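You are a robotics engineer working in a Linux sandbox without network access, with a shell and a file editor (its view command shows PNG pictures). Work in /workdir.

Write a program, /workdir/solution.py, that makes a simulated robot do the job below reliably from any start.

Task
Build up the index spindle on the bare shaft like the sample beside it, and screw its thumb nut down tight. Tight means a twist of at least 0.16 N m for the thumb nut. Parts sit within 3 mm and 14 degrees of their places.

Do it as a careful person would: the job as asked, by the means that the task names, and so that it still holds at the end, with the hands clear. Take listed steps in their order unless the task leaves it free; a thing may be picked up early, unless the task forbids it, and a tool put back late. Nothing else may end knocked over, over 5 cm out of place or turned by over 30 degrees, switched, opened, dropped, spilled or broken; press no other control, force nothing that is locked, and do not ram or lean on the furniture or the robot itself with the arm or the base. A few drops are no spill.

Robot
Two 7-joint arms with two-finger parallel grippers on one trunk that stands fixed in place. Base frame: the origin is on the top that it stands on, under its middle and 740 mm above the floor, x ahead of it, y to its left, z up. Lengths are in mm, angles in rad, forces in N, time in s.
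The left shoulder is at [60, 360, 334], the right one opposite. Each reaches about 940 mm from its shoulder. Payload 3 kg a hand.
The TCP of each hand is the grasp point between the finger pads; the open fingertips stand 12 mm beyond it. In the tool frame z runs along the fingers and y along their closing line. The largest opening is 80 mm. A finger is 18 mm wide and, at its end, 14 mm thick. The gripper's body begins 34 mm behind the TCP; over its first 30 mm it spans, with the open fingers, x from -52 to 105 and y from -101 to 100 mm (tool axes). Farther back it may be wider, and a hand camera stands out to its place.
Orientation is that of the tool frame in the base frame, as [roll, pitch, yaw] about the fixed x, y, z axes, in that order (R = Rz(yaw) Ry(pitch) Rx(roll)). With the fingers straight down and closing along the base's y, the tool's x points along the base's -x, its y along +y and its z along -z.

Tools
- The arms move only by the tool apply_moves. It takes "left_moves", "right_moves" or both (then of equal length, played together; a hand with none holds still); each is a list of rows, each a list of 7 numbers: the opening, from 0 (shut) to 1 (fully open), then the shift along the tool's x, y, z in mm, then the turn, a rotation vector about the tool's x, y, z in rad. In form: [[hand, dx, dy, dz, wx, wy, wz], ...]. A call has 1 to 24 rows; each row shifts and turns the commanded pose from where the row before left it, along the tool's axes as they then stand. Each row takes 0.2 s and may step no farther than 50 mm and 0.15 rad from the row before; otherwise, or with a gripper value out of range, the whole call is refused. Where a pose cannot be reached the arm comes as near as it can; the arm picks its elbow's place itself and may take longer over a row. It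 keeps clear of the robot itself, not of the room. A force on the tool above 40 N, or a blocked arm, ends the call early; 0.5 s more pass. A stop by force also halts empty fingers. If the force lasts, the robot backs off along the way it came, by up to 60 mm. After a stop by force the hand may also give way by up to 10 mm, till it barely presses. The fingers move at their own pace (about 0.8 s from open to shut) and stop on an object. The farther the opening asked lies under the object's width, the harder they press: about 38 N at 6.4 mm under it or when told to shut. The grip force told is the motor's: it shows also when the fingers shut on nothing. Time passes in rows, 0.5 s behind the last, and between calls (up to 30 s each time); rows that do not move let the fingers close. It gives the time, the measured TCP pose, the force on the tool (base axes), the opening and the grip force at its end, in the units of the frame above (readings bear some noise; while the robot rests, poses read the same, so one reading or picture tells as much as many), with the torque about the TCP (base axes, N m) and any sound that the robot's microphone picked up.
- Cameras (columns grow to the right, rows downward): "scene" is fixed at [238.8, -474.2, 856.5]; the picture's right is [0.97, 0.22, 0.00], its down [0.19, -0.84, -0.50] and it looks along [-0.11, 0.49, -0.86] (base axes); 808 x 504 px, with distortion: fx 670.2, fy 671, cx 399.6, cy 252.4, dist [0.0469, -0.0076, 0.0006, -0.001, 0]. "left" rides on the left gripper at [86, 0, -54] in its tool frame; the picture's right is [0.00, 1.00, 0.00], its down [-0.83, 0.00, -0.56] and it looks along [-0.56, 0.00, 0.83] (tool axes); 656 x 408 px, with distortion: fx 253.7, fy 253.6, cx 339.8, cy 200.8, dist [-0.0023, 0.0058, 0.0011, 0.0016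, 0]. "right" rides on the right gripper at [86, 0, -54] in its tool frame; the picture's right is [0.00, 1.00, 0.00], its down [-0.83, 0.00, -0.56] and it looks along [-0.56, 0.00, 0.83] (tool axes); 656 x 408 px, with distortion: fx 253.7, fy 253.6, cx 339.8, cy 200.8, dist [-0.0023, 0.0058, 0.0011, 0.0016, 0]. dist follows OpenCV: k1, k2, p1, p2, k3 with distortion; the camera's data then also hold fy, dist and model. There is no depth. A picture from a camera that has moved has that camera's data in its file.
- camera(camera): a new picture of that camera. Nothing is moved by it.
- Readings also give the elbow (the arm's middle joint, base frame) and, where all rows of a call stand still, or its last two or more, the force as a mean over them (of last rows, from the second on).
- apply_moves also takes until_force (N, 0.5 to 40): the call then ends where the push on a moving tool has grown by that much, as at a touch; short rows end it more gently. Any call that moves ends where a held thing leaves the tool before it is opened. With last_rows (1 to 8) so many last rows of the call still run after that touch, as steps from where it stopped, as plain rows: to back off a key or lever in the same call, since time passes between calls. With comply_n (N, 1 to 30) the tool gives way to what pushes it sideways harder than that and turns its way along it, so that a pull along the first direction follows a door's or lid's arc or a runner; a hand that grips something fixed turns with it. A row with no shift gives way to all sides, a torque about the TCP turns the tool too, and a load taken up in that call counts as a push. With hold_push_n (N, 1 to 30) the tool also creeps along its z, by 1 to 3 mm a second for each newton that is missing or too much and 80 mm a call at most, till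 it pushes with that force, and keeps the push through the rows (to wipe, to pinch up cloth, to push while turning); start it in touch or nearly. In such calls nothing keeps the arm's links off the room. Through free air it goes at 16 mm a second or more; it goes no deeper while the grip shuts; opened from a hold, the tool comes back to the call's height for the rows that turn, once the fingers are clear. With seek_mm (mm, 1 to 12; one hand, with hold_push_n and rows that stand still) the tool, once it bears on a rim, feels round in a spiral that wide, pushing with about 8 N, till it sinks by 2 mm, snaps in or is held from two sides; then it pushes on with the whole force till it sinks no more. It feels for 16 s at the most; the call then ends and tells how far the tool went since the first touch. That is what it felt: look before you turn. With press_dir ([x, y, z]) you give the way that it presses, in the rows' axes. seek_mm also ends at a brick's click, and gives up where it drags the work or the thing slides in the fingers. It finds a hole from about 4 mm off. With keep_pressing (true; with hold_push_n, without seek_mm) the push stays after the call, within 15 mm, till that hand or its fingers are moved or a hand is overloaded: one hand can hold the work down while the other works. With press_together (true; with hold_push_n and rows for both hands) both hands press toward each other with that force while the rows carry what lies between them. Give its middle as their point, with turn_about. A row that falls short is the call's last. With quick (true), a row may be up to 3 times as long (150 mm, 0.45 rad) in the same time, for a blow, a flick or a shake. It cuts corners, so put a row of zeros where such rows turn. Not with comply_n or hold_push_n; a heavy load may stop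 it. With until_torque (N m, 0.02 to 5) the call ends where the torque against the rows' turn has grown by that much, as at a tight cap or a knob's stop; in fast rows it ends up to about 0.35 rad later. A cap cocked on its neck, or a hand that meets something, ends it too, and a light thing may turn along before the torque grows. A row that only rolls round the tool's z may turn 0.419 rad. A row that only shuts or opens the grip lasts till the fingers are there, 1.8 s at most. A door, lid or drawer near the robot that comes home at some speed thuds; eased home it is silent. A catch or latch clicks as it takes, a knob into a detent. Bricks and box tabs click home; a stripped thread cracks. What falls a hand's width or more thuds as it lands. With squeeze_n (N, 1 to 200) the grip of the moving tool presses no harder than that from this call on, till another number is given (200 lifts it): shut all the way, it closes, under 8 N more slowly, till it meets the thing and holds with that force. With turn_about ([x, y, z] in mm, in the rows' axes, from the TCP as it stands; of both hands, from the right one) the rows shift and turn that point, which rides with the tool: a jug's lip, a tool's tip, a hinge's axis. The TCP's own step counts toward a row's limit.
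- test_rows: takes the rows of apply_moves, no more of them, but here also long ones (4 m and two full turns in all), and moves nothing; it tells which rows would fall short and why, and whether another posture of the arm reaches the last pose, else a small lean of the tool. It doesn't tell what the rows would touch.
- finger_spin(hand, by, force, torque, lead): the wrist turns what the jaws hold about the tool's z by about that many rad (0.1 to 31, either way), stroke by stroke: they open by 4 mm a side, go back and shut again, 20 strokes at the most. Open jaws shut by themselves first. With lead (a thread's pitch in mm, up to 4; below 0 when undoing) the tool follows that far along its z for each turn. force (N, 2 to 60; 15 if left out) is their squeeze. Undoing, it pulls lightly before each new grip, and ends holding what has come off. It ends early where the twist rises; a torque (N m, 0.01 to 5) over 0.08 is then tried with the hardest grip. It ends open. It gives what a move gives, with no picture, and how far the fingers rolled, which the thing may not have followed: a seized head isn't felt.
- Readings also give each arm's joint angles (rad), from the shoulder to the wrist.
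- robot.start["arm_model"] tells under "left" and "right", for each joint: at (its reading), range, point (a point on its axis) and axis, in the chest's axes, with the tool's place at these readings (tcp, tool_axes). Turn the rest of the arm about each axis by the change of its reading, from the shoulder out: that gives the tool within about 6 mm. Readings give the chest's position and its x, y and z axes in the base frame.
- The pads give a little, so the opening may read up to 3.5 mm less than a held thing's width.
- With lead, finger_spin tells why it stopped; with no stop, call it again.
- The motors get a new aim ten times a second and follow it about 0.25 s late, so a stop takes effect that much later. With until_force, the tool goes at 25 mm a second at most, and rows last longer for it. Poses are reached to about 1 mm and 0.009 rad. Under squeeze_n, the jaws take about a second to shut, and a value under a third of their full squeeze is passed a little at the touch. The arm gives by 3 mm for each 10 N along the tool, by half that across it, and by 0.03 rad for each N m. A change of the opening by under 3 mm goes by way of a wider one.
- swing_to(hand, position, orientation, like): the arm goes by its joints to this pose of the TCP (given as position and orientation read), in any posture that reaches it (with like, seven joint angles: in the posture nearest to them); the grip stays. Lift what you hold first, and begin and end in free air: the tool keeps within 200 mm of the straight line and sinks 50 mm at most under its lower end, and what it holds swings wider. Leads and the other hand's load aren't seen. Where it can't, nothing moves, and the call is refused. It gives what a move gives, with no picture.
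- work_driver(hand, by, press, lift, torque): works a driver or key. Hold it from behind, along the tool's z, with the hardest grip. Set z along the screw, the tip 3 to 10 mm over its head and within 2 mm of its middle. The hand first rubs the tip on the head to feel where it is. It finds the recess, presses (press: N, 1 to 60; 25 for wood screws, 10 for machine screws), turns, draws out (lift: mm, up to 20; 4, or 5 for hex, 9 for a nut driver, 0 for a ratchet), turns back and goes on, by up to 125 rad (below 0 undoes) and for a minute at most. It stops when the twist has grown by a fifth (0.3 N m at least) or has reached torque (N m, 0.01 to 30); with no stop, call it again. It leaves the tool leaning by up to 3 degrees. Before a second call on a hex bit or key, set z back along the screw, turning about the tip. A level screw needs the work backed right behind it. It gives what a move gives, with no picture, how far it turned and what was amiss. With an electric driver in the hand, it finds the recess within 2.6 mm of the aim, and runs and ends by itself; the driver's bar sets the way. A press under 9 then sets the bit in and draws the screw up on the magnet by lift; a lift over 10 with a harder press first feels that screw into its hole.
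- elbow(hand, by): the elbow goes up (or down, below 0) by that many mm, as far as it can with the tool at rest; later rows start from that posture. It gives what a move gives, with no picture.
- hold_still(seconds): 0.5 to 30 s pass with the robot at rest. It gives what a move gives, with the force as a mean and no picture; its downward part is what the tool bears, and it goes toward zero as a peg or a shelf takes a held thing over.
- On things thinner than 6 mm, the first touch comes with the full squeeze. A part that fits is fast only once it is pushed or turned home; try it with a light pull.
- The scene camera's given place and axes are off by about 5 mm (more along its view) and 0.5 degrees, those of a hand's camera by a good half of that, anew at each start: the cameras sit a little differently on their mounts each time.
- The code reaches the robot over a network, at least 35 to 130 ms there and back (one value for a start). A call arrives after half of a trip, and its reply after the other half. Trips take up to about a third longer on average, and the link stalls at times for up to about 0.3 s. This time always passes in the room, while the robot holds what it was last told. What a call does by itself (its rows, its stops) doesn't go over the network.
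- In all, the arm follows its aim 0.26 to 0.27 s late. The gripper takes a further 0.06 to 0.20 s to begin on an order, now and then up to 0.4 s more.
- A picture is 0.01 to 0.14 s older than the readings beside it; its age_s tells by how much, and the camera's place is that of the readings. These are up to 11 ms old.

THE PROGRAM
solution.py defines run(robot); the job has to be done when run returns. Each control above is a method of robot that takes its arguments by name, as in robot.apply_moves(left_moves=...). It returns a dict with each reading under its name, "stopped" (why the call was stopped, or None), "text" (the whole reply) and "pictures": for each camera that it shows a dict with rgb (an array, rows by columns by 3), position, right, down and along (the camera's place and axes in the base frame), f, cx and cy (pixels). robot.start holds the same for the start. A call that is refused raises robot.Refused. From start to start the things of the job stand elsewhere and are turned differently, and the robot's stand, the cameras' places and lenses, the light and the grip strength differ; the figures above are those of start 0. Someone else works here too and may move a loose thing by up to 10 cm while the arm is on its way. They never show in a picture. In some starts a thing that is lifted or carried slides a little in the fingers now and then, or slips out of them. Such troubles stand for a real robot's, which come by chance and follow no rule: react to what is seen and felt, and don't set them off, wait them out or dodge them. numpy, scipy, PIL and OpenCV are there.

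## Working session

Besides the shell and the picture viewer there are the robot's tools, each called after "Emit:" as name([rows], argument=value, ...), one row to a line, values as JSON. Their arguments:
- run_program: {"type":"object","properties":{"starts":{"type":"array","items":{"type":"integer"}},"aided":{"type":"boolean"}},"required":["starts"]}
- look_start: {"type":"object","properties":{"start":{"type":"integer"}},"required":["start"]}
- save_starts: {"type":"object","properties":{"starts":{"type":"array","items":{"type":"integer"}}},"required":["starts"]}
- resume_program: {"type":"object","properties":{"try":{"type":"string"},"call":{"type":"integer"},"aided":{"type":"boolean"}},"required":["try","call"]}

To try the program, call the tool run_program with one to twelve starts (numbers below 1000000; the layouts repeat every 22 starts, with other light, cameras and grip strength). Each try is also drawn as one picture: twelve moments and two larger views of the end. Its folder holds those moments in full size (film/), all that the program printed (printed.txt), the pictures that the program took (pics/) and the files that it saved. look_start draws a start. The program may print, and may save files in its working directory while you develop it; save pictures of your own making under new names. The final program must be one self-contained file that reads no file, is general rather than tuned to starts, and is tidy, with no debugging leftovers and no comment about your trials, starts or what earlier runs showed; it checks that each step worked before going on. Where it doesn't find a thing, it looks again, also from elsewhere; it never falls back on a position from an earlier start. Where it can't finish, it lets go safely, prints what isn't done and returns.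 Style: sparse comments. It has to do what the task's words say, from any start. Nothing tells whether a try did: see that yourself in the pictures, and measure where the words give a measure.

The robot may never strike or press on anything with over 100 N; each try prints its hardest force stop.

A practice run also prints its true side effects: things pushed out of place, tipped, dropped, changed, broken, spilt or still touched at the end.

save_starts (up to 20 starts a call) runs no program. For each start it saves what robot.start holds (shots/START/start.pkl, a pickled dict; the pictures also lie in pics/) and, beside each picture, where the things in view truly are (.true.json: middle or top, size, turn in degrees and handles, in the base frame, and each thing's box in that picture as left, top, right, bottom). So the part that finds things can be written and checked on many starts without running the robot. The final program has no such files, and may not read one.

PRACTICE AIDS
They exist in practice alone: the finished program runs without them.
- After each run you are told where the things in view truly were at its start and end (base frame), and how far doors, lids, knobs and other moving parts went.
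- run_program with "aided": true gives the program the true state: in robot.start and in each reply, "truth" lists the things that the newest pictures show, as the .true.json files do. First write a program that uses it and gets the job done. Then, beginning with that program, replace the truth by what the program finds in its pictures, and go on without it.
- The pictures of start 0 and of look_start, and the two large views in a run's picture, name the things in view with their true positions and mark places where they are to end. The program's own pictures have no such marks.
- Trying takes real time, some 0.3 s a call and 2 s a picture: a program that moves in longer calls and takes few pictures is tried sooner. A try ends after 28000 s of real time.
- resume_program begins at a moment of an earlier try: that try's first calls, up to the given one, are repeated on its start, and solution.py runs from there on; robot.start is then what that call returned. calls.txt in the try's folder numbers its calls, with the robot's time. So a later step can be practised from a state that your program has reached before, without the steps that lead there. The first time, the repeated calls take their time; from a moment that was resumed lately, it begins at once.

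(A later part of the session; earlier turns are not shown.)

```bash
cd /workdir/dev; cat s_arm.py; cat d_job.py
```

```text
# ---------------------------------------------------------------- moving

class Stuck(Exception):
    """The job can't go on."""


class Arms:
    """The robot's controls and its latest readings."""

    def __init__(self, robot):
        self.robot, self.readings = robot, dict(robot.start)
        self.opening = {hand: 80.0 for hand in HANDS}
        self.rng = np.random.default_rng(0)

    def call(self, control, **arguments):
        reply = getattr(self.robot, control)(**arguments)
        self.readings.update(reply)
        return reply

    def read(self, hand, name):
        return np.array(self.readings[f"{hand}_{name}"], float)

    def joints(self, hand):
        return self.read(hand, "joint angles")

    def pose(self, hand):
        return self.read(hand, "position"), Rotation.from_euler("xyz", self.read(hand, "orientation")).as_matrix()

    def miss(self, hand, pose):
        p, R = self.pose(hand)
        return np.linalg.norm(p - pose[0]) + 50 * np.linalg.norm(rotvec(R.T @ pose[1]))

    def rows(self, hand, poses):
        return [[self.opening[hand] / 80, *(A.T @ (b - a)).tolist(), *rotvec(A.T @ B).tolist()]
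                for (a, A), (b, B) in zip(poses, poses[1:])]

    def can_follow(self, hand, poses):
        rows = self.rows(hand, [self.pose(hand)] + poses)
        return "fall short" not in self.robot.test_rows(**{f"{hand}_moves": rows})["text"]

    def move(self, hand, pose, step=25.0, **options):
        """Goes straight to the pose; false if it was stopped or fell short."""
        rows = self.rows(hand, trace([self.pose(hand), pose], step))
        for n in range(0, len(rows), 24):
            if self.call("apply_moves", **{f"{hand}_moves": rows[n:n + 24]}, **options)["stopped"]:
                return False
        return self.miss(hand, pose) < 6

    def settle(self, hand, pose):
        """Goes to the pose and takes out what is left of the error."""
        arrived = self.move(hand, pose, 15.0)
        for _ in range(2):
            if arrived and self.miss(hand, pose) > 0.5:
                arrived = self.move(hand, pose)
        return arrived

    def grip(self, hand, opening):
        self.opening[hand] = opening = float(min(opening, 80))
        self.call("apply_moves", **{f"{hand}_moves": [[opening / 80, 0, 0, 0, 0, 0, 0]] * 3})
        return self.read(hand, "grip_width")

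    def swing(self, space, q):
        hand = space.hand
        p, R = tool_pose(hand, q)
        try:
            stopped = self.call("swing_to", hand=hand, position=p.tolist(), like=q.tolist(),
                                orientation=Rotation.from_matrix(R).as_euler("xyz").tolist())["stopped"]
        except self.robot.Refused:
            free = rate(space, [self.pose(hand), (p, R)], self.joints(hand)[None])[2][0] > 0
            stopped = not (free and self.move(hand, (p, R)))
        return not stopped and joint_distance(self.joints(hand), q) < 130

    def travel(self, hand, goal, bench):
        """Brings an empty hand to a posture, round everything that is known."""
        space = Space(hand, self.joints(OTHER[hand]), bench.wall, bench.things(), self.opening[hand])
        for stride in (500, 250, 250, 120):
            path = plan_path(space, self.joints(hand), goal, self.rng)
            if path and all(self.swing(space, q) for a, b in zip(path, path[1:])
                            for q in np.linspace(a, b, int(joint_distance(a, b) / stride) + 2)[1:]):
                return True
        return False

import pickle, time
np.set_printoptions(suppress=True, precision=2, linewidth=200)
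def viewing_pose(target, distance, yaw, pitch):
    R = tool_axes(yaw, pitch)
    return target - R @ (CAMERA_AT + distance * np.array([-0.56, 0, 0.83])), R

class Job:
    def __init__(self, robot):
        self.arms, self.bench, self.n, self.cal = Arms(robot), Bench(), 0, set()
        self.T = {}; self.note(robot.start)
    def note(self, o):
        for t in o.get('truth', []): self.T[t['name'].split()[-1]] = t
    def log(self, *a): print('%.0f' % self.arms.readings['time_s'], *a)
    def look(self, cam, tag):
        o = self.arms.call('camera', camera=cam); self.note(o); p = dict(o['pictures'][cam])
        p['rgb'] = cv2.imencode('.png', p['rgb'])[1]
        pickle.dump(dict(pic=p, tag=tag, cam=cam, T=dict(self.T), st={k: v for k, v in self.arms.readings.items() if k != 'pictures'}), open(f'p{self.n:03d}_{tag}.pkl', 'wb')); self.n += 1
        return {t['name'].split()[-1] for t in o['truth']}
    def true(self, part):
        t = self.T[part.name]; c = np.array(t['centre'], float); a = np.radians(t['yaw'] - 90)
        if part.name == 'flag': c[:2] += 8 * np.array([np.cos(a), np.sin(a)])
        c[2] -= part.height / 2
        return c, a
    def joints(self): return {h: self.arms.joints(h) for h in HANDS}
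    def go_view(self, hand, poses):
        space = self.bench.space(hand, self.arms.opening[hand])
        q = np.concatenate([plain_postures(hand, *pose) for pose in poses])
        if not len(q): return False
        room = space.travel_room(q)
        k = np.argmax(30 * np.minimum(room, 30) - 500 * twist(q) - joint_distance(q, self.arms.joints(hand)))
        ok = room[k] > 10 and self.arms.travel(hand, q[k], self.bench)
        if not ok: self.log('no view', hand, room[k])
        return ok
    def use(self, hand):
        o = OTHER[hand]
        if not is_parked(self.arms.joints(o)):
            if not self.arms.travel(o, PARK, self.bench): raise Stuck('park')
            pass
    def calibrate(self, hand):
        self.cal.add(hand); self.arms.grip(hand, 80)
        for k, (yaw, z) in enumerate(((0, 160), (90, 230), (180, 160), (270, 230))):
            if self.go_view(hand, [(np.array([*self.bench.spindle[:2], z]), tool_axes(np.radians(yaw + d), p)) for d in (-30, 0, 30) for p in (0, .25)]):
                self.look(hand, f'cal{hand}')
    def survey(self):
        self.use('right')
        for t in ((200, -170), (230, 0), (200, 170)):
            if self.go_view('right', [viewing_pose(np.array([*t, 0.]), 340, y, .45) for y in np.radians(np.arange(0, 360, 30))]):
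                self.look('right', 'survey'); self.look('scene', 'scene')
        by = self.T['base']['centre'][1]
        self.bench.spindle = np.array([155., by, np.pi]); self.bench.sample = np.array([268., by + 255, np.pi]); self.bench.wall = 448
        for part in self.bench.parts: part.at = self.true(part)[0]; part.at[2] = 0
        self.calibrate('right')
    def held(self, part, hand):
        c, a = self.true(part); p, R = self.arms.pose(hand)
        return R.T @ (c - p), R.T @ rot(2, a)
    def fit(self, part):
        arms, bench = self.arms, self.bench
        for attempt in range(8):
            t0 = time.process_time(); plan = bench.plan(part, self.joints())
            if plan is None: raise Stuck('no plan ' + part.name)
            hand = plan.hand
            self.log(part.name, part.at, hand, 'merit %.0f pitch %.2f' % (plan.merit, np.arcsin(plan.grasp.axes[2, 0])), 'direct' if plan.direct else plan.target, '%.0fs' % (time.process_time() - t0))
            self.use(hand)
            if hand not in self.cal: self.calibrate(hand)
            arms.grip(hand, part.opening)
            if not arms.travel(hand, plan.joints, bench): self.log('TRAVEL FAILED'); part.failed += ((hand, plan.grasp.axes),); continue
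            self.look(hand, part.name + '_hover')
            old = part.at; part.at, part.flat = self.true(part); part.at[2] = 0
            for o in bench.parts:
                if not o.fitted and o is not part:
                    c = self.true(o)[0]; c[2] = 0
                    if np.linalg.norm(c - o.at) > 5: self.log('OTHER MOVED', o.name, o.at, c)
                    o.at = c
            if self.T[part.name]['tilt'] > 5: raise Stuck('tilted %s' % self.T[part.name])
            if np.linalg.norm(old - part.at) > 15: self.log('MOVED', old, part.at); continue
            plan = max(bench.ways(part, hand, plan.grasp, plan.direct, max(1, min(plan.merit - 4, 10)), arms.joints(hand)[None]), key=lambda p: p.merit, default=None)
            if plan is None: continue
            grasp, hover, up = plan.grasp.way_out(part); over, down = way_in(part, grasp, plan.target, plan.turn)
            if not arms.can_follow(hand, [hover, grasp, hover, up, over, down]): self.log('CANNOT FOLLOW'); part.failed += ((hand, plan.grasp.axes),); continue
            arms.settle(hand, ((hover[0] + grasp[0]) / 2, hover[1]))
            if not arms.move(hand, grasp, 8, until_force=8): self.log('BLOCKED', arms.readings['text'][-200:]); arms.move(hand, hover); part.failed += ((hand, plan.grasp.axes),); continue
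            miss = arms.miss(hand, grasp)
            w = arms.grip(hand, 0); self.look(hand, part.name + '_shut')
            h0 = self.held(part, hand); (self.log if abs(w - 2 * part.radius + 1.3) > 1 or self.T[part.name]['tilt'] else lambda *a: 0)(' grip w %.1f f %.0f miss %.1f' % (w, arms.read(hand, 'finger_force'), miss), h0[0], 'tilt', self.T[part.name]['tilt'])
            def check(tag):
                self.look(hand, part.name + '_' + tag); h = self.held(part, hand); w2 = arms.read(hand, 'grip_width')
                if np.linalg.norm(h[0] - h0[0]) > 1.8 or self.T[part.name]['tilt'] > 1 or abs(w2 - w) > .5 or np.linalg.norm(rotvec(h[1] @ h0[1].T)) > .04:
                    self.log(' SLID', tag, h[0] - h0[0], np.degrees(rotvec(h[1] @ h0[1].T)), 'w', w2, self.T[part.name], arms.readings['text'].split('chest axes')[-1][60:300])
                return h, w2 > w - 4
            def lost():
                arms.grip(hand, part.opening); self.look('scene', 'lost'); self.look(hand, 'lost'); self.log(' LOST', self.T[part.name])
                part.at, part.flat = self.true(part); part.at[2] = 0
            ok = arms.move(hand, hover, 15) and arms.move(hand, up, 20)
            if not ok: self.log(' lift stopped', arms.readings['stopped'])
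            h, ok = check('up')
            if not ok: lost(); continue
            if not arms.move(hand, over, 20): self.log(' carry stopped', arms.readings['stopped'], arms.miss(hand, over))
            h, ok = check('over')
            if not ok: lost(); continue
            if not plan.direct:
                arms.move(hand, at_height(down, down[0][2] + 15)); arms.move(hand, at_height(down, down[0][2] - 2), 4, until_force=4)
                arms.grip(hand, part.opening); arms.move(hand, backed(down)); self.look(hand, part.name + '_staged'); part.set_downs += 1; part.failed = (); part.at, part.flat = self.true(part); part.at[2] = 0
                continue
            if np.linalg.norm(h[0] - h0[0]) < 1.8: h = ((h[0] + h0[0]) / 2, h[1])
            R = down[1]; p = plan.target - R @ h[0]
            near = at_height((p, R), p[2] + TIP + 4 - part.seat); arms.settle(hand, near); miss = arms.miss(hand, near)
            h, ok = check('near')
            if not ok: lost(); continue
            end = at_height((p, R), max(p[2] - 3, PALM_LIMIT))
            ok = arms.move(hand, end, 4, until_force=6)
            self.look(hand, part.name + '_down')
            (self.log if abs(self.true(part)[0][2] - max(part.seat, 66)) > 4 and part.name != 'nut' else lambda *a: 0)(' down', ok, 'miss %.1f' % miss, 'bottom %.1f' % (arms.pose(hand)[0] + R @ h[0])[2], 'true', self.true(part)[0], 'F', arms.read(hand, 'ft_force'))
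            arms.grip(hand, part.opening); self.look(hand, part.name + '_rel')
            arms.move(hand, at_height(backed(arms.pose(hand), 20), 150)); self.look(hand, part.name + '_after')
            part.at = plan.target; part.fitted = True; abs(self.true(part)[0][2] - part.seat) > 1 and self.log(' after', self.true(part)[0], self.T[part.name]['yaw'], self.T[part.name]['tilt'])
            return hand
        raise Stuck('attempts')
    def tighten(self, hand):
        arms, bench = self.arms, self.bench; nut = bench.parts[-1]
        p = np.array([*bench.spindle[:2], 105 + 3 + 12.])
        R = arms.pose(hand)[1]; R = tool_axes(np.arctan2(-R[1, 0], -R[0, 0]))
        arms.settle(hand, (p + 30 * UP, R)); arms.settle(hand, (p, R))
        for k in range(5):
            o = arms.call('finger_spin', hand=hand, by=20, force=15, torque=.3, lead=1.25); self.look(hand, 'spin')
            o['stopped'] and self.log(' spin', arms.pose(hand)[0], o.get('fingers rolled'), o.get('strokes'), o['stopped'], self.true(nut)[0], self.T['nut']['yaw'], o.get('sound'))
            if o['stopped']: break
        arms.move(hand, at_height(arms.pose(hand), 170)); self.look(hand, 'end')
def run(robot):
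    job = Job(robot)
    try:
        job.survey()
        for part in job.bench.parts: hand = job.fit(part)
        job.tighten(hand)
    except Stuck as e: print('STUCK', e)
```

```bash
cd /workdir/dev; cat t_plan.py; echo ------; cat vt.py; echo ------; cat vlib.py; echo -----; cat v7.py; echo ----; cat v3.py; echo ----; cat v6.py
```

```text
import sys, time, json, pickle, glob
for f in ('s_kin', 's_see', 's_plan'): exec(open(f + '.py').read())
np.set_printoptions(suppress=True, precision=2, linewidth=200)
def layout(s):
    T = {}
    for f in glob.glob(f'../shots/{s}/**/*.true.json', recursive=True):
        j = json.load(open(f))
        for t in (j if isinstance(j, list) else j['things']): T[t['name'].split()[-1]] = t
    b = Bench(448.); by = T['base']['centre'][1] if 'base' in T else None
    if by is None or len(T) < 6: return None
    b.spindle = np.array([155, by, np.pi]); b.sample = np.array([255, by + 260, np.pi])
    for p in b.parts:
        t = T[p.name.split()[-1]]; c = np.array(t['centre'], float); a = np.radians(t['yaw'] - 90); c[2] = 0
        if p.name == 'flag': c[:2] += 8 * np.array([np.cos(a), np.sin(a)])
        p.pose = c, rot(2, a)
    return b
def show(p, plan, t):
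    return '%s %s %s m%.0f p%.2f%s %.0fs' % (p.name[:4], p.pose[0][:2].round(), plan.hand[0], plan.merit, np.arcsin(plan.grasp.axes[2, 0]), '' if plan.direct else ' ST', time.time() - t) if plan else '%s %s NONE' % (p.name, p.pose[0][:2])
if __name__ == '__main__':
  for s in map(int, sys.argv[1:]):
    b = layout(s) or layout(s + 22)
    if b is None: print(s, 'incomplete'); continue
    J = {h: PARK.copy() for h in HANDS}; out = []
    for p in b.parts:
        for k in range(3):
            t = time.time(); plan = b.plan(p, J); out.append(show(p, plan, t))
            if plan is None: break
            J = {h: PARK.copy() for h in HANDS}; J[plan.hand] = plan.joints
            if plan.direct: break
            p.pose = compose(plan.down, plan.grasp.held(p)); p.set_downs += 1
        p.pose = np.array([*b.spindle[:2], p.seat]), rot(2, np.pi)
    print(s, ' | '.join(out), flush=True)
------
import sys, time
from vlib import *
exec(open('s_kin.py').read()); exec(open('s_see.py').read())
CAL = {}
A0 = Rotation.from_matrix(np.stack([[0, 1, 0], [-.829, 0, -.559], [-.559, 0, .829]], 1)).as_matrix()
def view(f, d=None):
    d = d or load(f); run = f.rsplit('/', 1)[0]; h = d['cam']
    if run not in CAL: CAL[run] = pickle.load(open(run + '/cal3.pk', 'rb'))
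    st = d['st']
    if h == 'scene': I = (np.zeros(3), np.eye(3)); return View(d['pic'], Mount.given(d['pic'], I), I), d
    tool = np.array(st[h + '_position'], float), Rotation.from_euler('xyz', st[h + '_orientation']).as_matrix()
    return View(d['pic'], Mount(CAMERA_AT, A0, CAL[run][h]), tool, st[h + '_grip_width']), d
def overlay(v, shape, pose, size=300, half=None, text=''):
    at, R = pose; px, _, vis = (x[0] for x in shape.outline(v, at[None], R[None])); vis = vis > 0; c = (px.max(0) + px.min(0)) / 2; h = half or .7 * np.ptp(px, axis=0).max(); k = size / 2 / h
    im = crop(np.clip(v.rgb * (.6 + .4 * v.free[..., None]) * 1.3, 0, 255).astype(np.uint8), c, h, k)[:size, :size].copy()
    for p in px[vis]: cv2.circle(im, tuple(np.round((p - c + h) * k * 16).astype(int).tolist()), 14, (255, 0, 255), -1, cv2.LINE_AA, 4)
    cv2.putText(im, text, (3, 14), 0, .45, (255, 255, 0), 1)
    return im
pi = np.pi
MAKE = dict(pulley=lambda g: Shape([(g[0], 0, g[1], pi)], g[2], g[3]), 
   disc=lambda g: Shape([(g[0], 0, g[1], pi), (g[4], g[9], g[5], pi)], g[2], g[3], tuple(g[6:9])), spacer=lambda g: Shape([(g[0], 0, g[1], pi)], g[2]),
   flag=lambda g: Shape([(g[0], 0, g[1], pi), (g[4], g[7], g[5], g[6] / 28)], g[2], g[3]), nut=lambda g: Shape([(g[0], g[3], g[1], pi), (8, 0, g[3], pi)], g[2]))
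G0 = dict(pulley=[19.5, 20, 6.4, 4.9], disc=[12, 14, 6.4, 4.9, 27.5, 1.5, 19.5, 25, 1.1, 0], spacer=[11, 14, 6.4], flag=[12, 14, 6.4, 4.9, 28, 1.5, 29.3, 0], nut=[13.8, 14, 4.25, 4])
SH = dict(pulley=Shape([(19.2, 0, 19.9, pi)], 6.2, 4.8), disc=Shape([(12, 0, 13.7, pi), (27.5, 0, 1.6, pi)], 6.2, 4.8, (19.5, 25, 1.15)), spacer=Shape([(11.1, 0, 14, pi)], 6.25),
          flag=Shape([(12, 0, 13.8, pi), (27.8, 0, 1.5, pi / 3)], 6.2, 4.8), nut=Shape([(13.95, 4, 14.05, pi), (8, 0, 4, pi)], 4.35))
COL = dict(pulley='grey', disc='grey', spacer='blue', flag='red', nut='yellow'); RAD = dict(pulley=19, disc=27, spacer=12, flag=19, nut=14)
def drum(x, y, r, lo, hi): a = np.arange(12) * pi / 6; return np.vstack([ring(r, lo, a), ring(r, hi, a)]) + (x, y, 0)
def masked(v, d, name):
    m = v.shows(COL[name]); by = d['T']['base']['centre'][1]
    hulls = [drum(155, by, 21, 20, 38), drum(155, by, 9, 20, 114), drum(255, by + 260, 32, 20, 114), np.array(list(product((210, 298), (by + 206, by + 314), (0, 22)))), drum(0, 0, 53, 0, 66)]
    hulls += [drum(*true(d, n)[0][:2], 3 + max(s[0] for s in SH[n].solids), true(d, n)[0][2], true(d, n)[0][2] + HEIGHT[n]) for n in HEIGHT if n in d['T'] and 30 < true(d, n)[0][2] < 100 and np.hypot(*(true(d, n)[0][:2] - (155, by))) < 5]
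    for h in hulls:
        if ((h - v.camera()[0]) @ v.camera()[1][:, 2]).min() > 10: v.cover(m, h)
    return m

import os
if os.environ.get('P') == '1': SH['pulley'] = Shape([(17.8, 0, 19.9, pi), (19.2, 0, 1.2, pi), (19.2, 18.7, 19.9, pi)], 6.2, 4.8)
------
import numpy as np, cv2, pickle, glob
np.set_printoptions(suppress=True, precision=2, linewidth=200)
def project(c, P):
    d = np.asarray(P, float) - c['position']
    z = d @ c['along']; x = d @ c['right'] / z; y = d @ c['down'] / z
    k1, k2, p1, p2, k3 = c['dist']; r2 = x * x + y * y
    s = 1 + r2 * (k1 + r2 * (k2 + r2 * k3))
    return np.stack([c['f'] * (x * s + 2 * p1 * x * y + p2 * (r2 + 2 * x * x)) + c['cx'], c['fy'] * (y * s + p1 * (r2 + 2 * y * y) + 2 * p2 * x * y) + c['cy']], -1)
def plane(c, o, u, v, hu, hv, res):
    a = np.arange(-hu, hu + 1e-6, res); b = np.arange(-hv, hv + 1e-6, res)
    P = np.asarray(o, float) + a[None, :, None] * np.asarray(u, float) + b[:, None, None] * np.asarray(v, float)
    m = project(c, P).astype(np.float32)
    return cv2.remap(c['rgb'], m[..., 0], m[..., 1], cv2.INTER_CUBIC)
def top(c, o, h, res): return plane(c, o, [1, 0, 0], [0, -1, 0], h, h, res)
def ticks(im, res, step=5):
    im = im.copy(); H, W = im.shape[:2]
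    for k in range(-40, 41):
        x = int(round(W // 2 + k * step / res)); y = int(round(H // 2 + k * step / res))
        for j in range(-40, 41):
            yy = int(round(H // 2 + j * step / res))
            if 0 <= x < W and 0 <= yy < H: cv2.circle(im, (x, yy), 1, (255, 0, 255) if (k and j) else (0, 255, 255), -1)
    return im
def save(fn, ims, cols):
    h = max(i.shape[0] for i in ims); w = max(i.shape[1] for i in ims)
    ims = [cv2.copyMakeBorder(i, 0, h - i.shape[0], 0, w - i.shape[1], 0) for i in ims]
    while len(ims) % cols: ims.append(ims[0] * 0)
    cv2.imwrite(fn, np.vstack([np.hstack(ims[i:i + cols]) for i in range(0, len(ims), cols)])[..., ::-1])
def load(f): return pickle.load(open(glob.glob(f)[0], 'rb'))
def load(f):
    d = pickle.load(open(sorted(glob.glob(f))[0], 'rb'))
    if d['pic']['rgb'].ndim < 3: d['pic']['rgb'] = cv2.imdecode(d['pic']['rgb'], cv2.IMREAD_COLOR)
    for k in ('position', 'right', 'down', 'along'): d['pic'][k] = np.array(d['pic'][k], float)
    return d
def grid(im, res, step=20):
    im = im.copy(); H, W = im.shape[:2]
    for k in range(-20, 21):
        x = int(round(W // 2 + k * step / res)); y = int(round(H // 2 + k * step / res)); o = im.copy(); c = (255, 0, 255) if k else (0, 255, 255)
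        cv2.line(o, (x, 0), (x, H), c, 1); cv2.line(o, (0, y), (W, y), c, 1); im = cv2.addWeighted(o, .35, im, .65, 0)
    return im
RUNS = ['013_start1', '013_start2'] + ['018_start%d' % s for s in (3, 5, 6, 18, 20, 21)]
HEIGHT = dict(pulley=20, disc=14, spacer=14, flag=14, nut=14)
def true(d, name):
    t = d['T'][name]; c = np.array(t['centre'], float); a = np.radians(t['yaw'] - 90)
    if name == 'flag': c[:2] += 8 * np.array([np.cos(a), np.sin(a)])
    c[2] -= HEIGHT[name] / 2
    return c, a
def crop(im, c, h, k):
    M = np.array([[1 / k, 0, c[0] - h], [0, 1 / k, c[1] - h]])
    return cv2.warpAffine(im, M, (int(2 * h * k),) * 2, flags=cv2.INTER_CUBIC | cv2.WARP_INVERSE_MAP)
-----
from vt import *
import collections
rng = np.random.default_rng(0); R_ = collections.defaultdict(list); ims = []
for run in RUNS[int(sys.argv[1])::2]:
  for f in sorted(glob.glob(f'../runs/{run}/p*survey.pkl') + glob.glob(f'../runs/{run}/p*hover.pkl') + glob.glob(f'../runs/{run}/p*after.pkl')):
    v, d = view(f); shown = {t['name'].split()[-1] for t in d['st']['truth']}
    for name in HEIGHT:
        if name not in d['T']: continue
        at, a = true(d, name); px = v.pixels(at + ring(RAD[name], 5, np.arange(12) * pi / 6))[None]
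        inview = name in shown and at[2] < 2 and not d['T'][name]['tilt'] and sample(v.free, px).min() > 0; got = False
        for spot in spots_of(v, masked(v, d, name), RAD[name]):
            if spot[0] > 435: continue
            t = time.time(); pose = SH[name].search([v], spot, [0], rng, False); c = SH[name].clearness([v], pose); e = np.linalg.norm(pose[0] - at); dist = np.linalg.norm(v.camera()[0] - at)
            da = abs(np.degrees(rotvec(pose[1] @ rot(2, -a))[2])) * SH[name].keyed
            if e < 5 and inview:
                R_[name, 'near' if dist < 200 else 'far'].append((c, e, da, time.time() - t)); got = True
                if c < .5 or da > 8 and dist < 200: ims.append(overlay(v, SH[name], pose, 200, text='T %s %.2f %d %d' % (name, c, dist, da)))
            elif e > 5:
                R_[name, 'false'].append((c, 0, 0, 0))
                if c > .5: ims.append(overlay(v, SH[name], pose, 200, text='F %s %.2f' % (name, c)))
        if inview and not got: print('missed', f, name); ims.append(overlay(v, SH[name], (at, rot(2, a)), 200, text='missed'))
for k in sorted(R_): x = np.array(R_[k]); print(k, len(x), 'c', np.percentile(x[:, 0], [0, 5, 50, 95, 100]), 'e', np.percentile(x[:, 1], [50, 100]), 'yaw', np.percentile(x[:, 2], [50, 90, 100]), 't %.2f' % x[:, 3].mean())
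save(f'/tmp/a{sys.argv[1]}.png', ims[:63], 9)
----
from vt import *
rng = np.random.default_rng(0); ims = []
def block(R): return np.kron(np.eye(2), R.T)
for name in sys.argv[2:]:
    sh = SH[name]
    for f in sorted(glob.glob(f'../runs/01[38]*/p*{name}_shut.pkl')):
        v, d = view(f); at, a = true(d, name); at[2] = 0
        if d['T'][name]['tilt']: continue
        p3 = sh.refine([v], (at, rot(2, a)), np.diag([1.5, 1.5, 0, 0, 0, .15])[[0, 1, 5]])
        p, R = v.tool; h = R.T @ (p3[0] - p), R.T @ p3[1]; t0 = R.T @ (at - p)
        k = int(f.split('/p')[-1][:3]); line = f'{f[8:-9]:32s} pitch {np.arcsin(R[2,0]):5.2f} y {h[0][1]:4.1f} e {np.linalg.norm(p3[0] - at):3.1f} yaw {np.degrees(rotvec(p3[1] @ rot(2, -a))[2]):4.1f} '
        for j in range(4):
            g = glob.glob(f.rsplit('/', 1)[0] + '/p%03d_%s_*' % (k + j, name))
            if not g or g[0].split('_')[-1][:-4] not in ('shut', 'up', 'over', 'near'): break
            v, d = view(g[0]); p, R = v.tool; t1 = R.T @ (true(d, name)[0] - p) - t0
            if np.linalg.norm(t1) > 12: break
            pose = sh.refine([v], (p + R @ h[0], R @ h[1]), np.diag([3, .5, 4, .015, .1, .1]) @ block(R), (4, 3, 3, 2, 2, 1.5, 1.2, 1, 1, 1, 1, 1))
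            dp = R.T @ (pose[0] - p) - h[0]; dr = np.degrees(rotvec(R.T @ pose[1] @ h[1].T))
            if not sh.points.shape[0] or name in ('spacer', 'nut'): dr[2] = 0
            line += '| %4.1f %4.1f %4.1f ty %4.1f rz %4.1f c%.2f%s' % (*dp, dr[1], dr[2], sh.clearness([v], pose), ' T%s t%d' % (t1.round(0), d['T'][name]['tilt']) if np.linalg.norm(t1) > 1.8 else '')
            if j == 1: ims.append(overlay(v, sh, pose, 220))
        print(line)
save(sys.argv[1], ims, 8)
----
from vt import *
import vt
for run in RUNS:
    fs = sorted(glob.glob(f'../runs/{run}/p*survey.pkl')); vs = [view(f)[0] for f in fs]
    for v in vs: v.mount.error = np.zeros(6)
    t = time.time(); pl = find_plates(vs); print(run, [np.r_[p[:2], np.degrees(p[2])] for p in pl], 'wall', find_wall(vs), '%.1fs' % (time.time() - t))
    plate = min(pl, key=lambda p: p[0])
    for hand in HANDS:
        fs = sorted(glob.glob(f'../runs/{run}/p*cal{hand}.pkl')); vs = [view(f)[0] for f in fs]
        if not vs: continue
        m = Mount(CAMERA_AT, A0, np.zeros(6))
        for v in vs: v.mount = m
        t = time.time(); b = adjust(vs, plate, 9, m); line = ''
        for f in sorted(glob.glob(f'../runs/{run}/p*_near.pkl')):
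            v, d = view(f)
            if d['cam'] != hand or b is None: continue
            v.mount = m; r = adjust([v], b, 4); line += ' %d%s' % (len(screw_pixels(v, b, 4)), None if r is None else np.r_[r[:2] - d['T']['base']['centre'][:2], np.degrees(r[2] - pi)].round(1))
        print('   ', hand, len(vs), b, m.error[:3] - CAL[f'../runs/{run}'][hand][:3], '%.1fs' % (time.time() - t), line)
for s in range(0, 40):
    d = pickle.load(open(f'../shots/{s}/start.pkl', 'rb')); vs = []
    for h in HANDS:
        tool = np.array(d[h + '_position'], float), Rotation.from_euler('xyz', d[h + '_orientation']).as_matrix()
        vs.append(View(d['pictures'][h], Mount.given(d['pictures'][h], tool), tool, 80))
    print(find_wall(vs), end=' ')
```

View /workdir/start0/pics/000_scene.png

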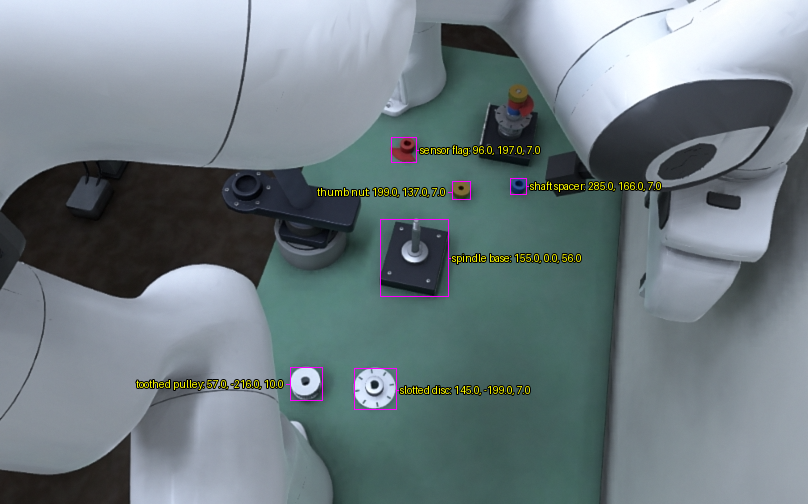

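```bash
cd /workdir/dev; export OMP_NUM_THREADS=1; (timeout 550 python t_plan.py 20 5 0 2 4 8 10 12 14 16 > /tmp/p1.txt 2>&1 &) ; timeout 550 python t_plan.py 6 18 21 1 3 7 9 11 13 15 17 19 > /tmp/p2.txt 2>&1; sleep 20; cat /tmp/p1.txt /tmp/p2.txt
```

```text
20 pull [ 120. -210.] l m20 p-0.25 ST 4s | pull [322. -61.] r m20 p0.25 14s | disc [179. -86.] r m20 p0.25 5s | spac [68. 67.] r m2 p0.62 ST 11s | spac [323. -61.] r m19 p0.00 1s | flag [241.   3.] r m20 p0.00 1s | thum [158. 218.] r m20 p0.00 0s
5 pull [310. -59.] l m20 p0.00 4s | disc [ 112. -129.] l m20 p0.00 1s | spac [162. 255.] r m4 p-0.18 ST 11s | spac [278.   3.] r m19 p0.00 2s | flag [  4. 186.] r m7 p0.50 ST 10s | flag [283.   2.] l m20 p0.00 4s | thum [  30. -165.] l m18 p0.00 2s
0 pull [  57. -216.] l m18 p-0.45 ST 5s | pull [280.  -2.] l m20 p0.00 0s | disc [ 145. -199.] l m20 p0.00 0s | spac [285. 166.] r m18 p0.00 4s | flag [ 99. 205.] r m11 p0.00 1s | thum [199. 137.] r m18 p0.00 1s
2 pull [ 221. -146.] l m18 p0.00 5s | disc [269.  90.] l m16 p0.00 1s | spac [144. 191.] r m20 p0.00 1s | flag [193. 181.] r m19 p0.00 0s | thum [290. -41.] r m19 p0.00 0s
4 pull [162. 201.] r m20 p0.00 1s | disc [ 157. -146.] l m18 p0.25 11s | spac [119. -11.] r m20 p0.25 2s | flag [261. 127.] r m20 p0.25 8s | thum [320. -44.] r m20 p0.00 1s
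8 pull [  94. -120.] l m20 p0.00 1s | disc [  73. -214.] l m20 p-0.45 ST 4s | disc [280. -82.] l m20 p0.00 0s | spac [124. 149.] r m19 p0.00 2s | flag [271.  21.] r m19 p0.00 0s | thum [ 190. -197.] l m20 p0.00 1s
10 pull [179. -30.] r m19 p0.00 2s | disc [  41. -167.] l m20 p0.00 ST 4s | disc [242. -40.] r m19 p0.00 5s | spac [341.  83.] r m20 p0.00 2s | flag [ 74. 202.] r m7 p0.00 2s | thum [297.  23.] r m20 p0.00 0s
12 pull [ 257. -207.] l m20 p0.00 0s | disc [  85. -165.] l m20 p0.00 1s | spac [285.  70.] l m20 p0.00 0s | flag [107. 134.] r m20 p0.25 6s | thum [250.  17.] r m20 p0.00 0s
14 pull [ 36. 140.] r m20 p0.50 ST 14s | pull [281.  -3.] r m20 p0.00 0s | disc [ 283. -147.] l m17 p0.00 10s | spac [ 55. 204.] r m11 p-0.25 ST 7s | spac [282.   1.] r m20 p0.00 0s | flag [223. 182.] r m20 p0.00 0s | thum [ 193. -103.] l m18 p0.00 8s
16 pull [ 180. -204.] l m20 p0.00 1s | disc [ 342. -143.] l m20 p0.00 0s | spac [231.  89.] l m18 p0.00 1s | flag [205. 164.] r m18 p0.00 2s | thum [  96. -143.] l m20 p0.00 1s
6 pull [128. -78.] l m18 p0.25 7s | disc [261.   2.] l m16 p0.25 10s | spac [ 15. 212.] l m11 p0.78 ST 8s | spac [284.   2.] r m20 p0.00 7s | flag [ 70. 216.] r m12 p-0.45 ST 5s | flag [282.   3.] r m19 p0.00 0s | thum [  54. -192.] l m20 p0.00 ST 4s | thum [282.   0.] r m20 p0.00 9s
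18 incomplete
21 pull [292.  65.] r m20 p0.00 4s | disc [191. -25.] r m17 p0.00 4s | spac [ 56. 228.] r m9 p-0.44 ST 10s | spac [281.   5.] r m20 p0.00 0s | flag [302. 201.] r m20 p0.00 0s | thum [ 114. -182.] l m15 p0.25 5s
1 pull [235.  69.] l m18 p0.00 4s | disc [347. -16.] l m20 p0.00 2s | spac [ 187. -174.] l m20 p0.00 0s | flag [152. 211.] r m19 p0.00 1s | thum [ 130. -229.] l m20 p-0.45 ST 4s | thum [280.   2.] l m20 p0.00 0s
3 pull [ 221. -138.] l m14 p0.25 13s | disc [ 178. -212.] l m20 p0.00 ST 4s | disc [282. -40.] r m19 p0.00 4s | spac [174. 244.] r m20 p-0.25 ST 3s | spac [280. -40.] r m19 p0.00 0s | flag [ 45. 153.] r m11 p0.27 ST 15s | flag [279. -40.] r m20 p0.25 10s | thum [313.  43.] r m20 p0.00 0s
7 pull [ 241. -227.] l m20 p0.00 2s | disc [298.  21.] l m20 p0.00 1s | spac [227. 143.] r m19 p0.00 2s | flag [ 54. 160.] r m14 p0.25 4s | thum [136. 115.] r m19 p0.00 0s
9 pull [128. 197.] r m19 p0.00 1s | disc [ 104. -209.] l m9 p-0.35 ST 7s | disc [260. -98.] l m20 p0.00 0s | spac [245. 150.] r m19 p0.00 2s | flag [258.  39.] r m18 p0.00 1s | thum [302. -20.] r m20 p0.00 1s
11 pull [ 199. -199.] l m20 p0.00 1s | disc [312.  61.] l m20 p0.00 1s | spac [295. -28.] l m20 p0.00 0s | flag [153. 207.] r m19 p0.00 1s | thum [ 253. -221.] l m20 p0.00 4s
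13 pull [  58. -102.] l m19 p0.00 1s | disc [ 201. -258.] l m20 p-0.25 ST 3s | disc [303. -21.] l m20 p0.00 0s | spac [177. -93.] l m20 p0.00 0s | flag [182. 131.] r m18 p0.00 4s | thum [275.  60.] r m20 p0.00 1s
15 pull [ 248. -106.] r m18 p0.25 14s | disc [ 202. -258.] l m20 p-0.25 ST 3s | disc [242. -61.] r m19 p0.00 5s | spac [ -2. 205.] r m7 p0.00 2s | flag [165. 203.] r m20 p0.00 0s | thum [283.  14.] r m19 p0.00 0s
17 pull [  57. -124.] l m18 p0.00 ST 7s | pull [322.  40.] r m20 p0.00 3s | disc [251. -34.] r m19 p0.25 11s | spac [ 87. 197.] r m16 p0.00 1s | flag [180. 201.] r m20 p0.00 1s | thum [ 228. -213.] l m18 p0.25 22s
19 pull [ 22. 126.] r m17 p0.50 ST 20s | pull [322. -43.] r m20 p0.00 0s | disc [112. -46.] r m18 p0.25 1s | spac [258.  17.] r m20 p0.00 0s | flag [201. -41.] r m19 p0.00 1s | thum [  69. -213.] l m20 p-0.45 ST 4s | thum [280.  -2.] r m20 p0.00 11s
```

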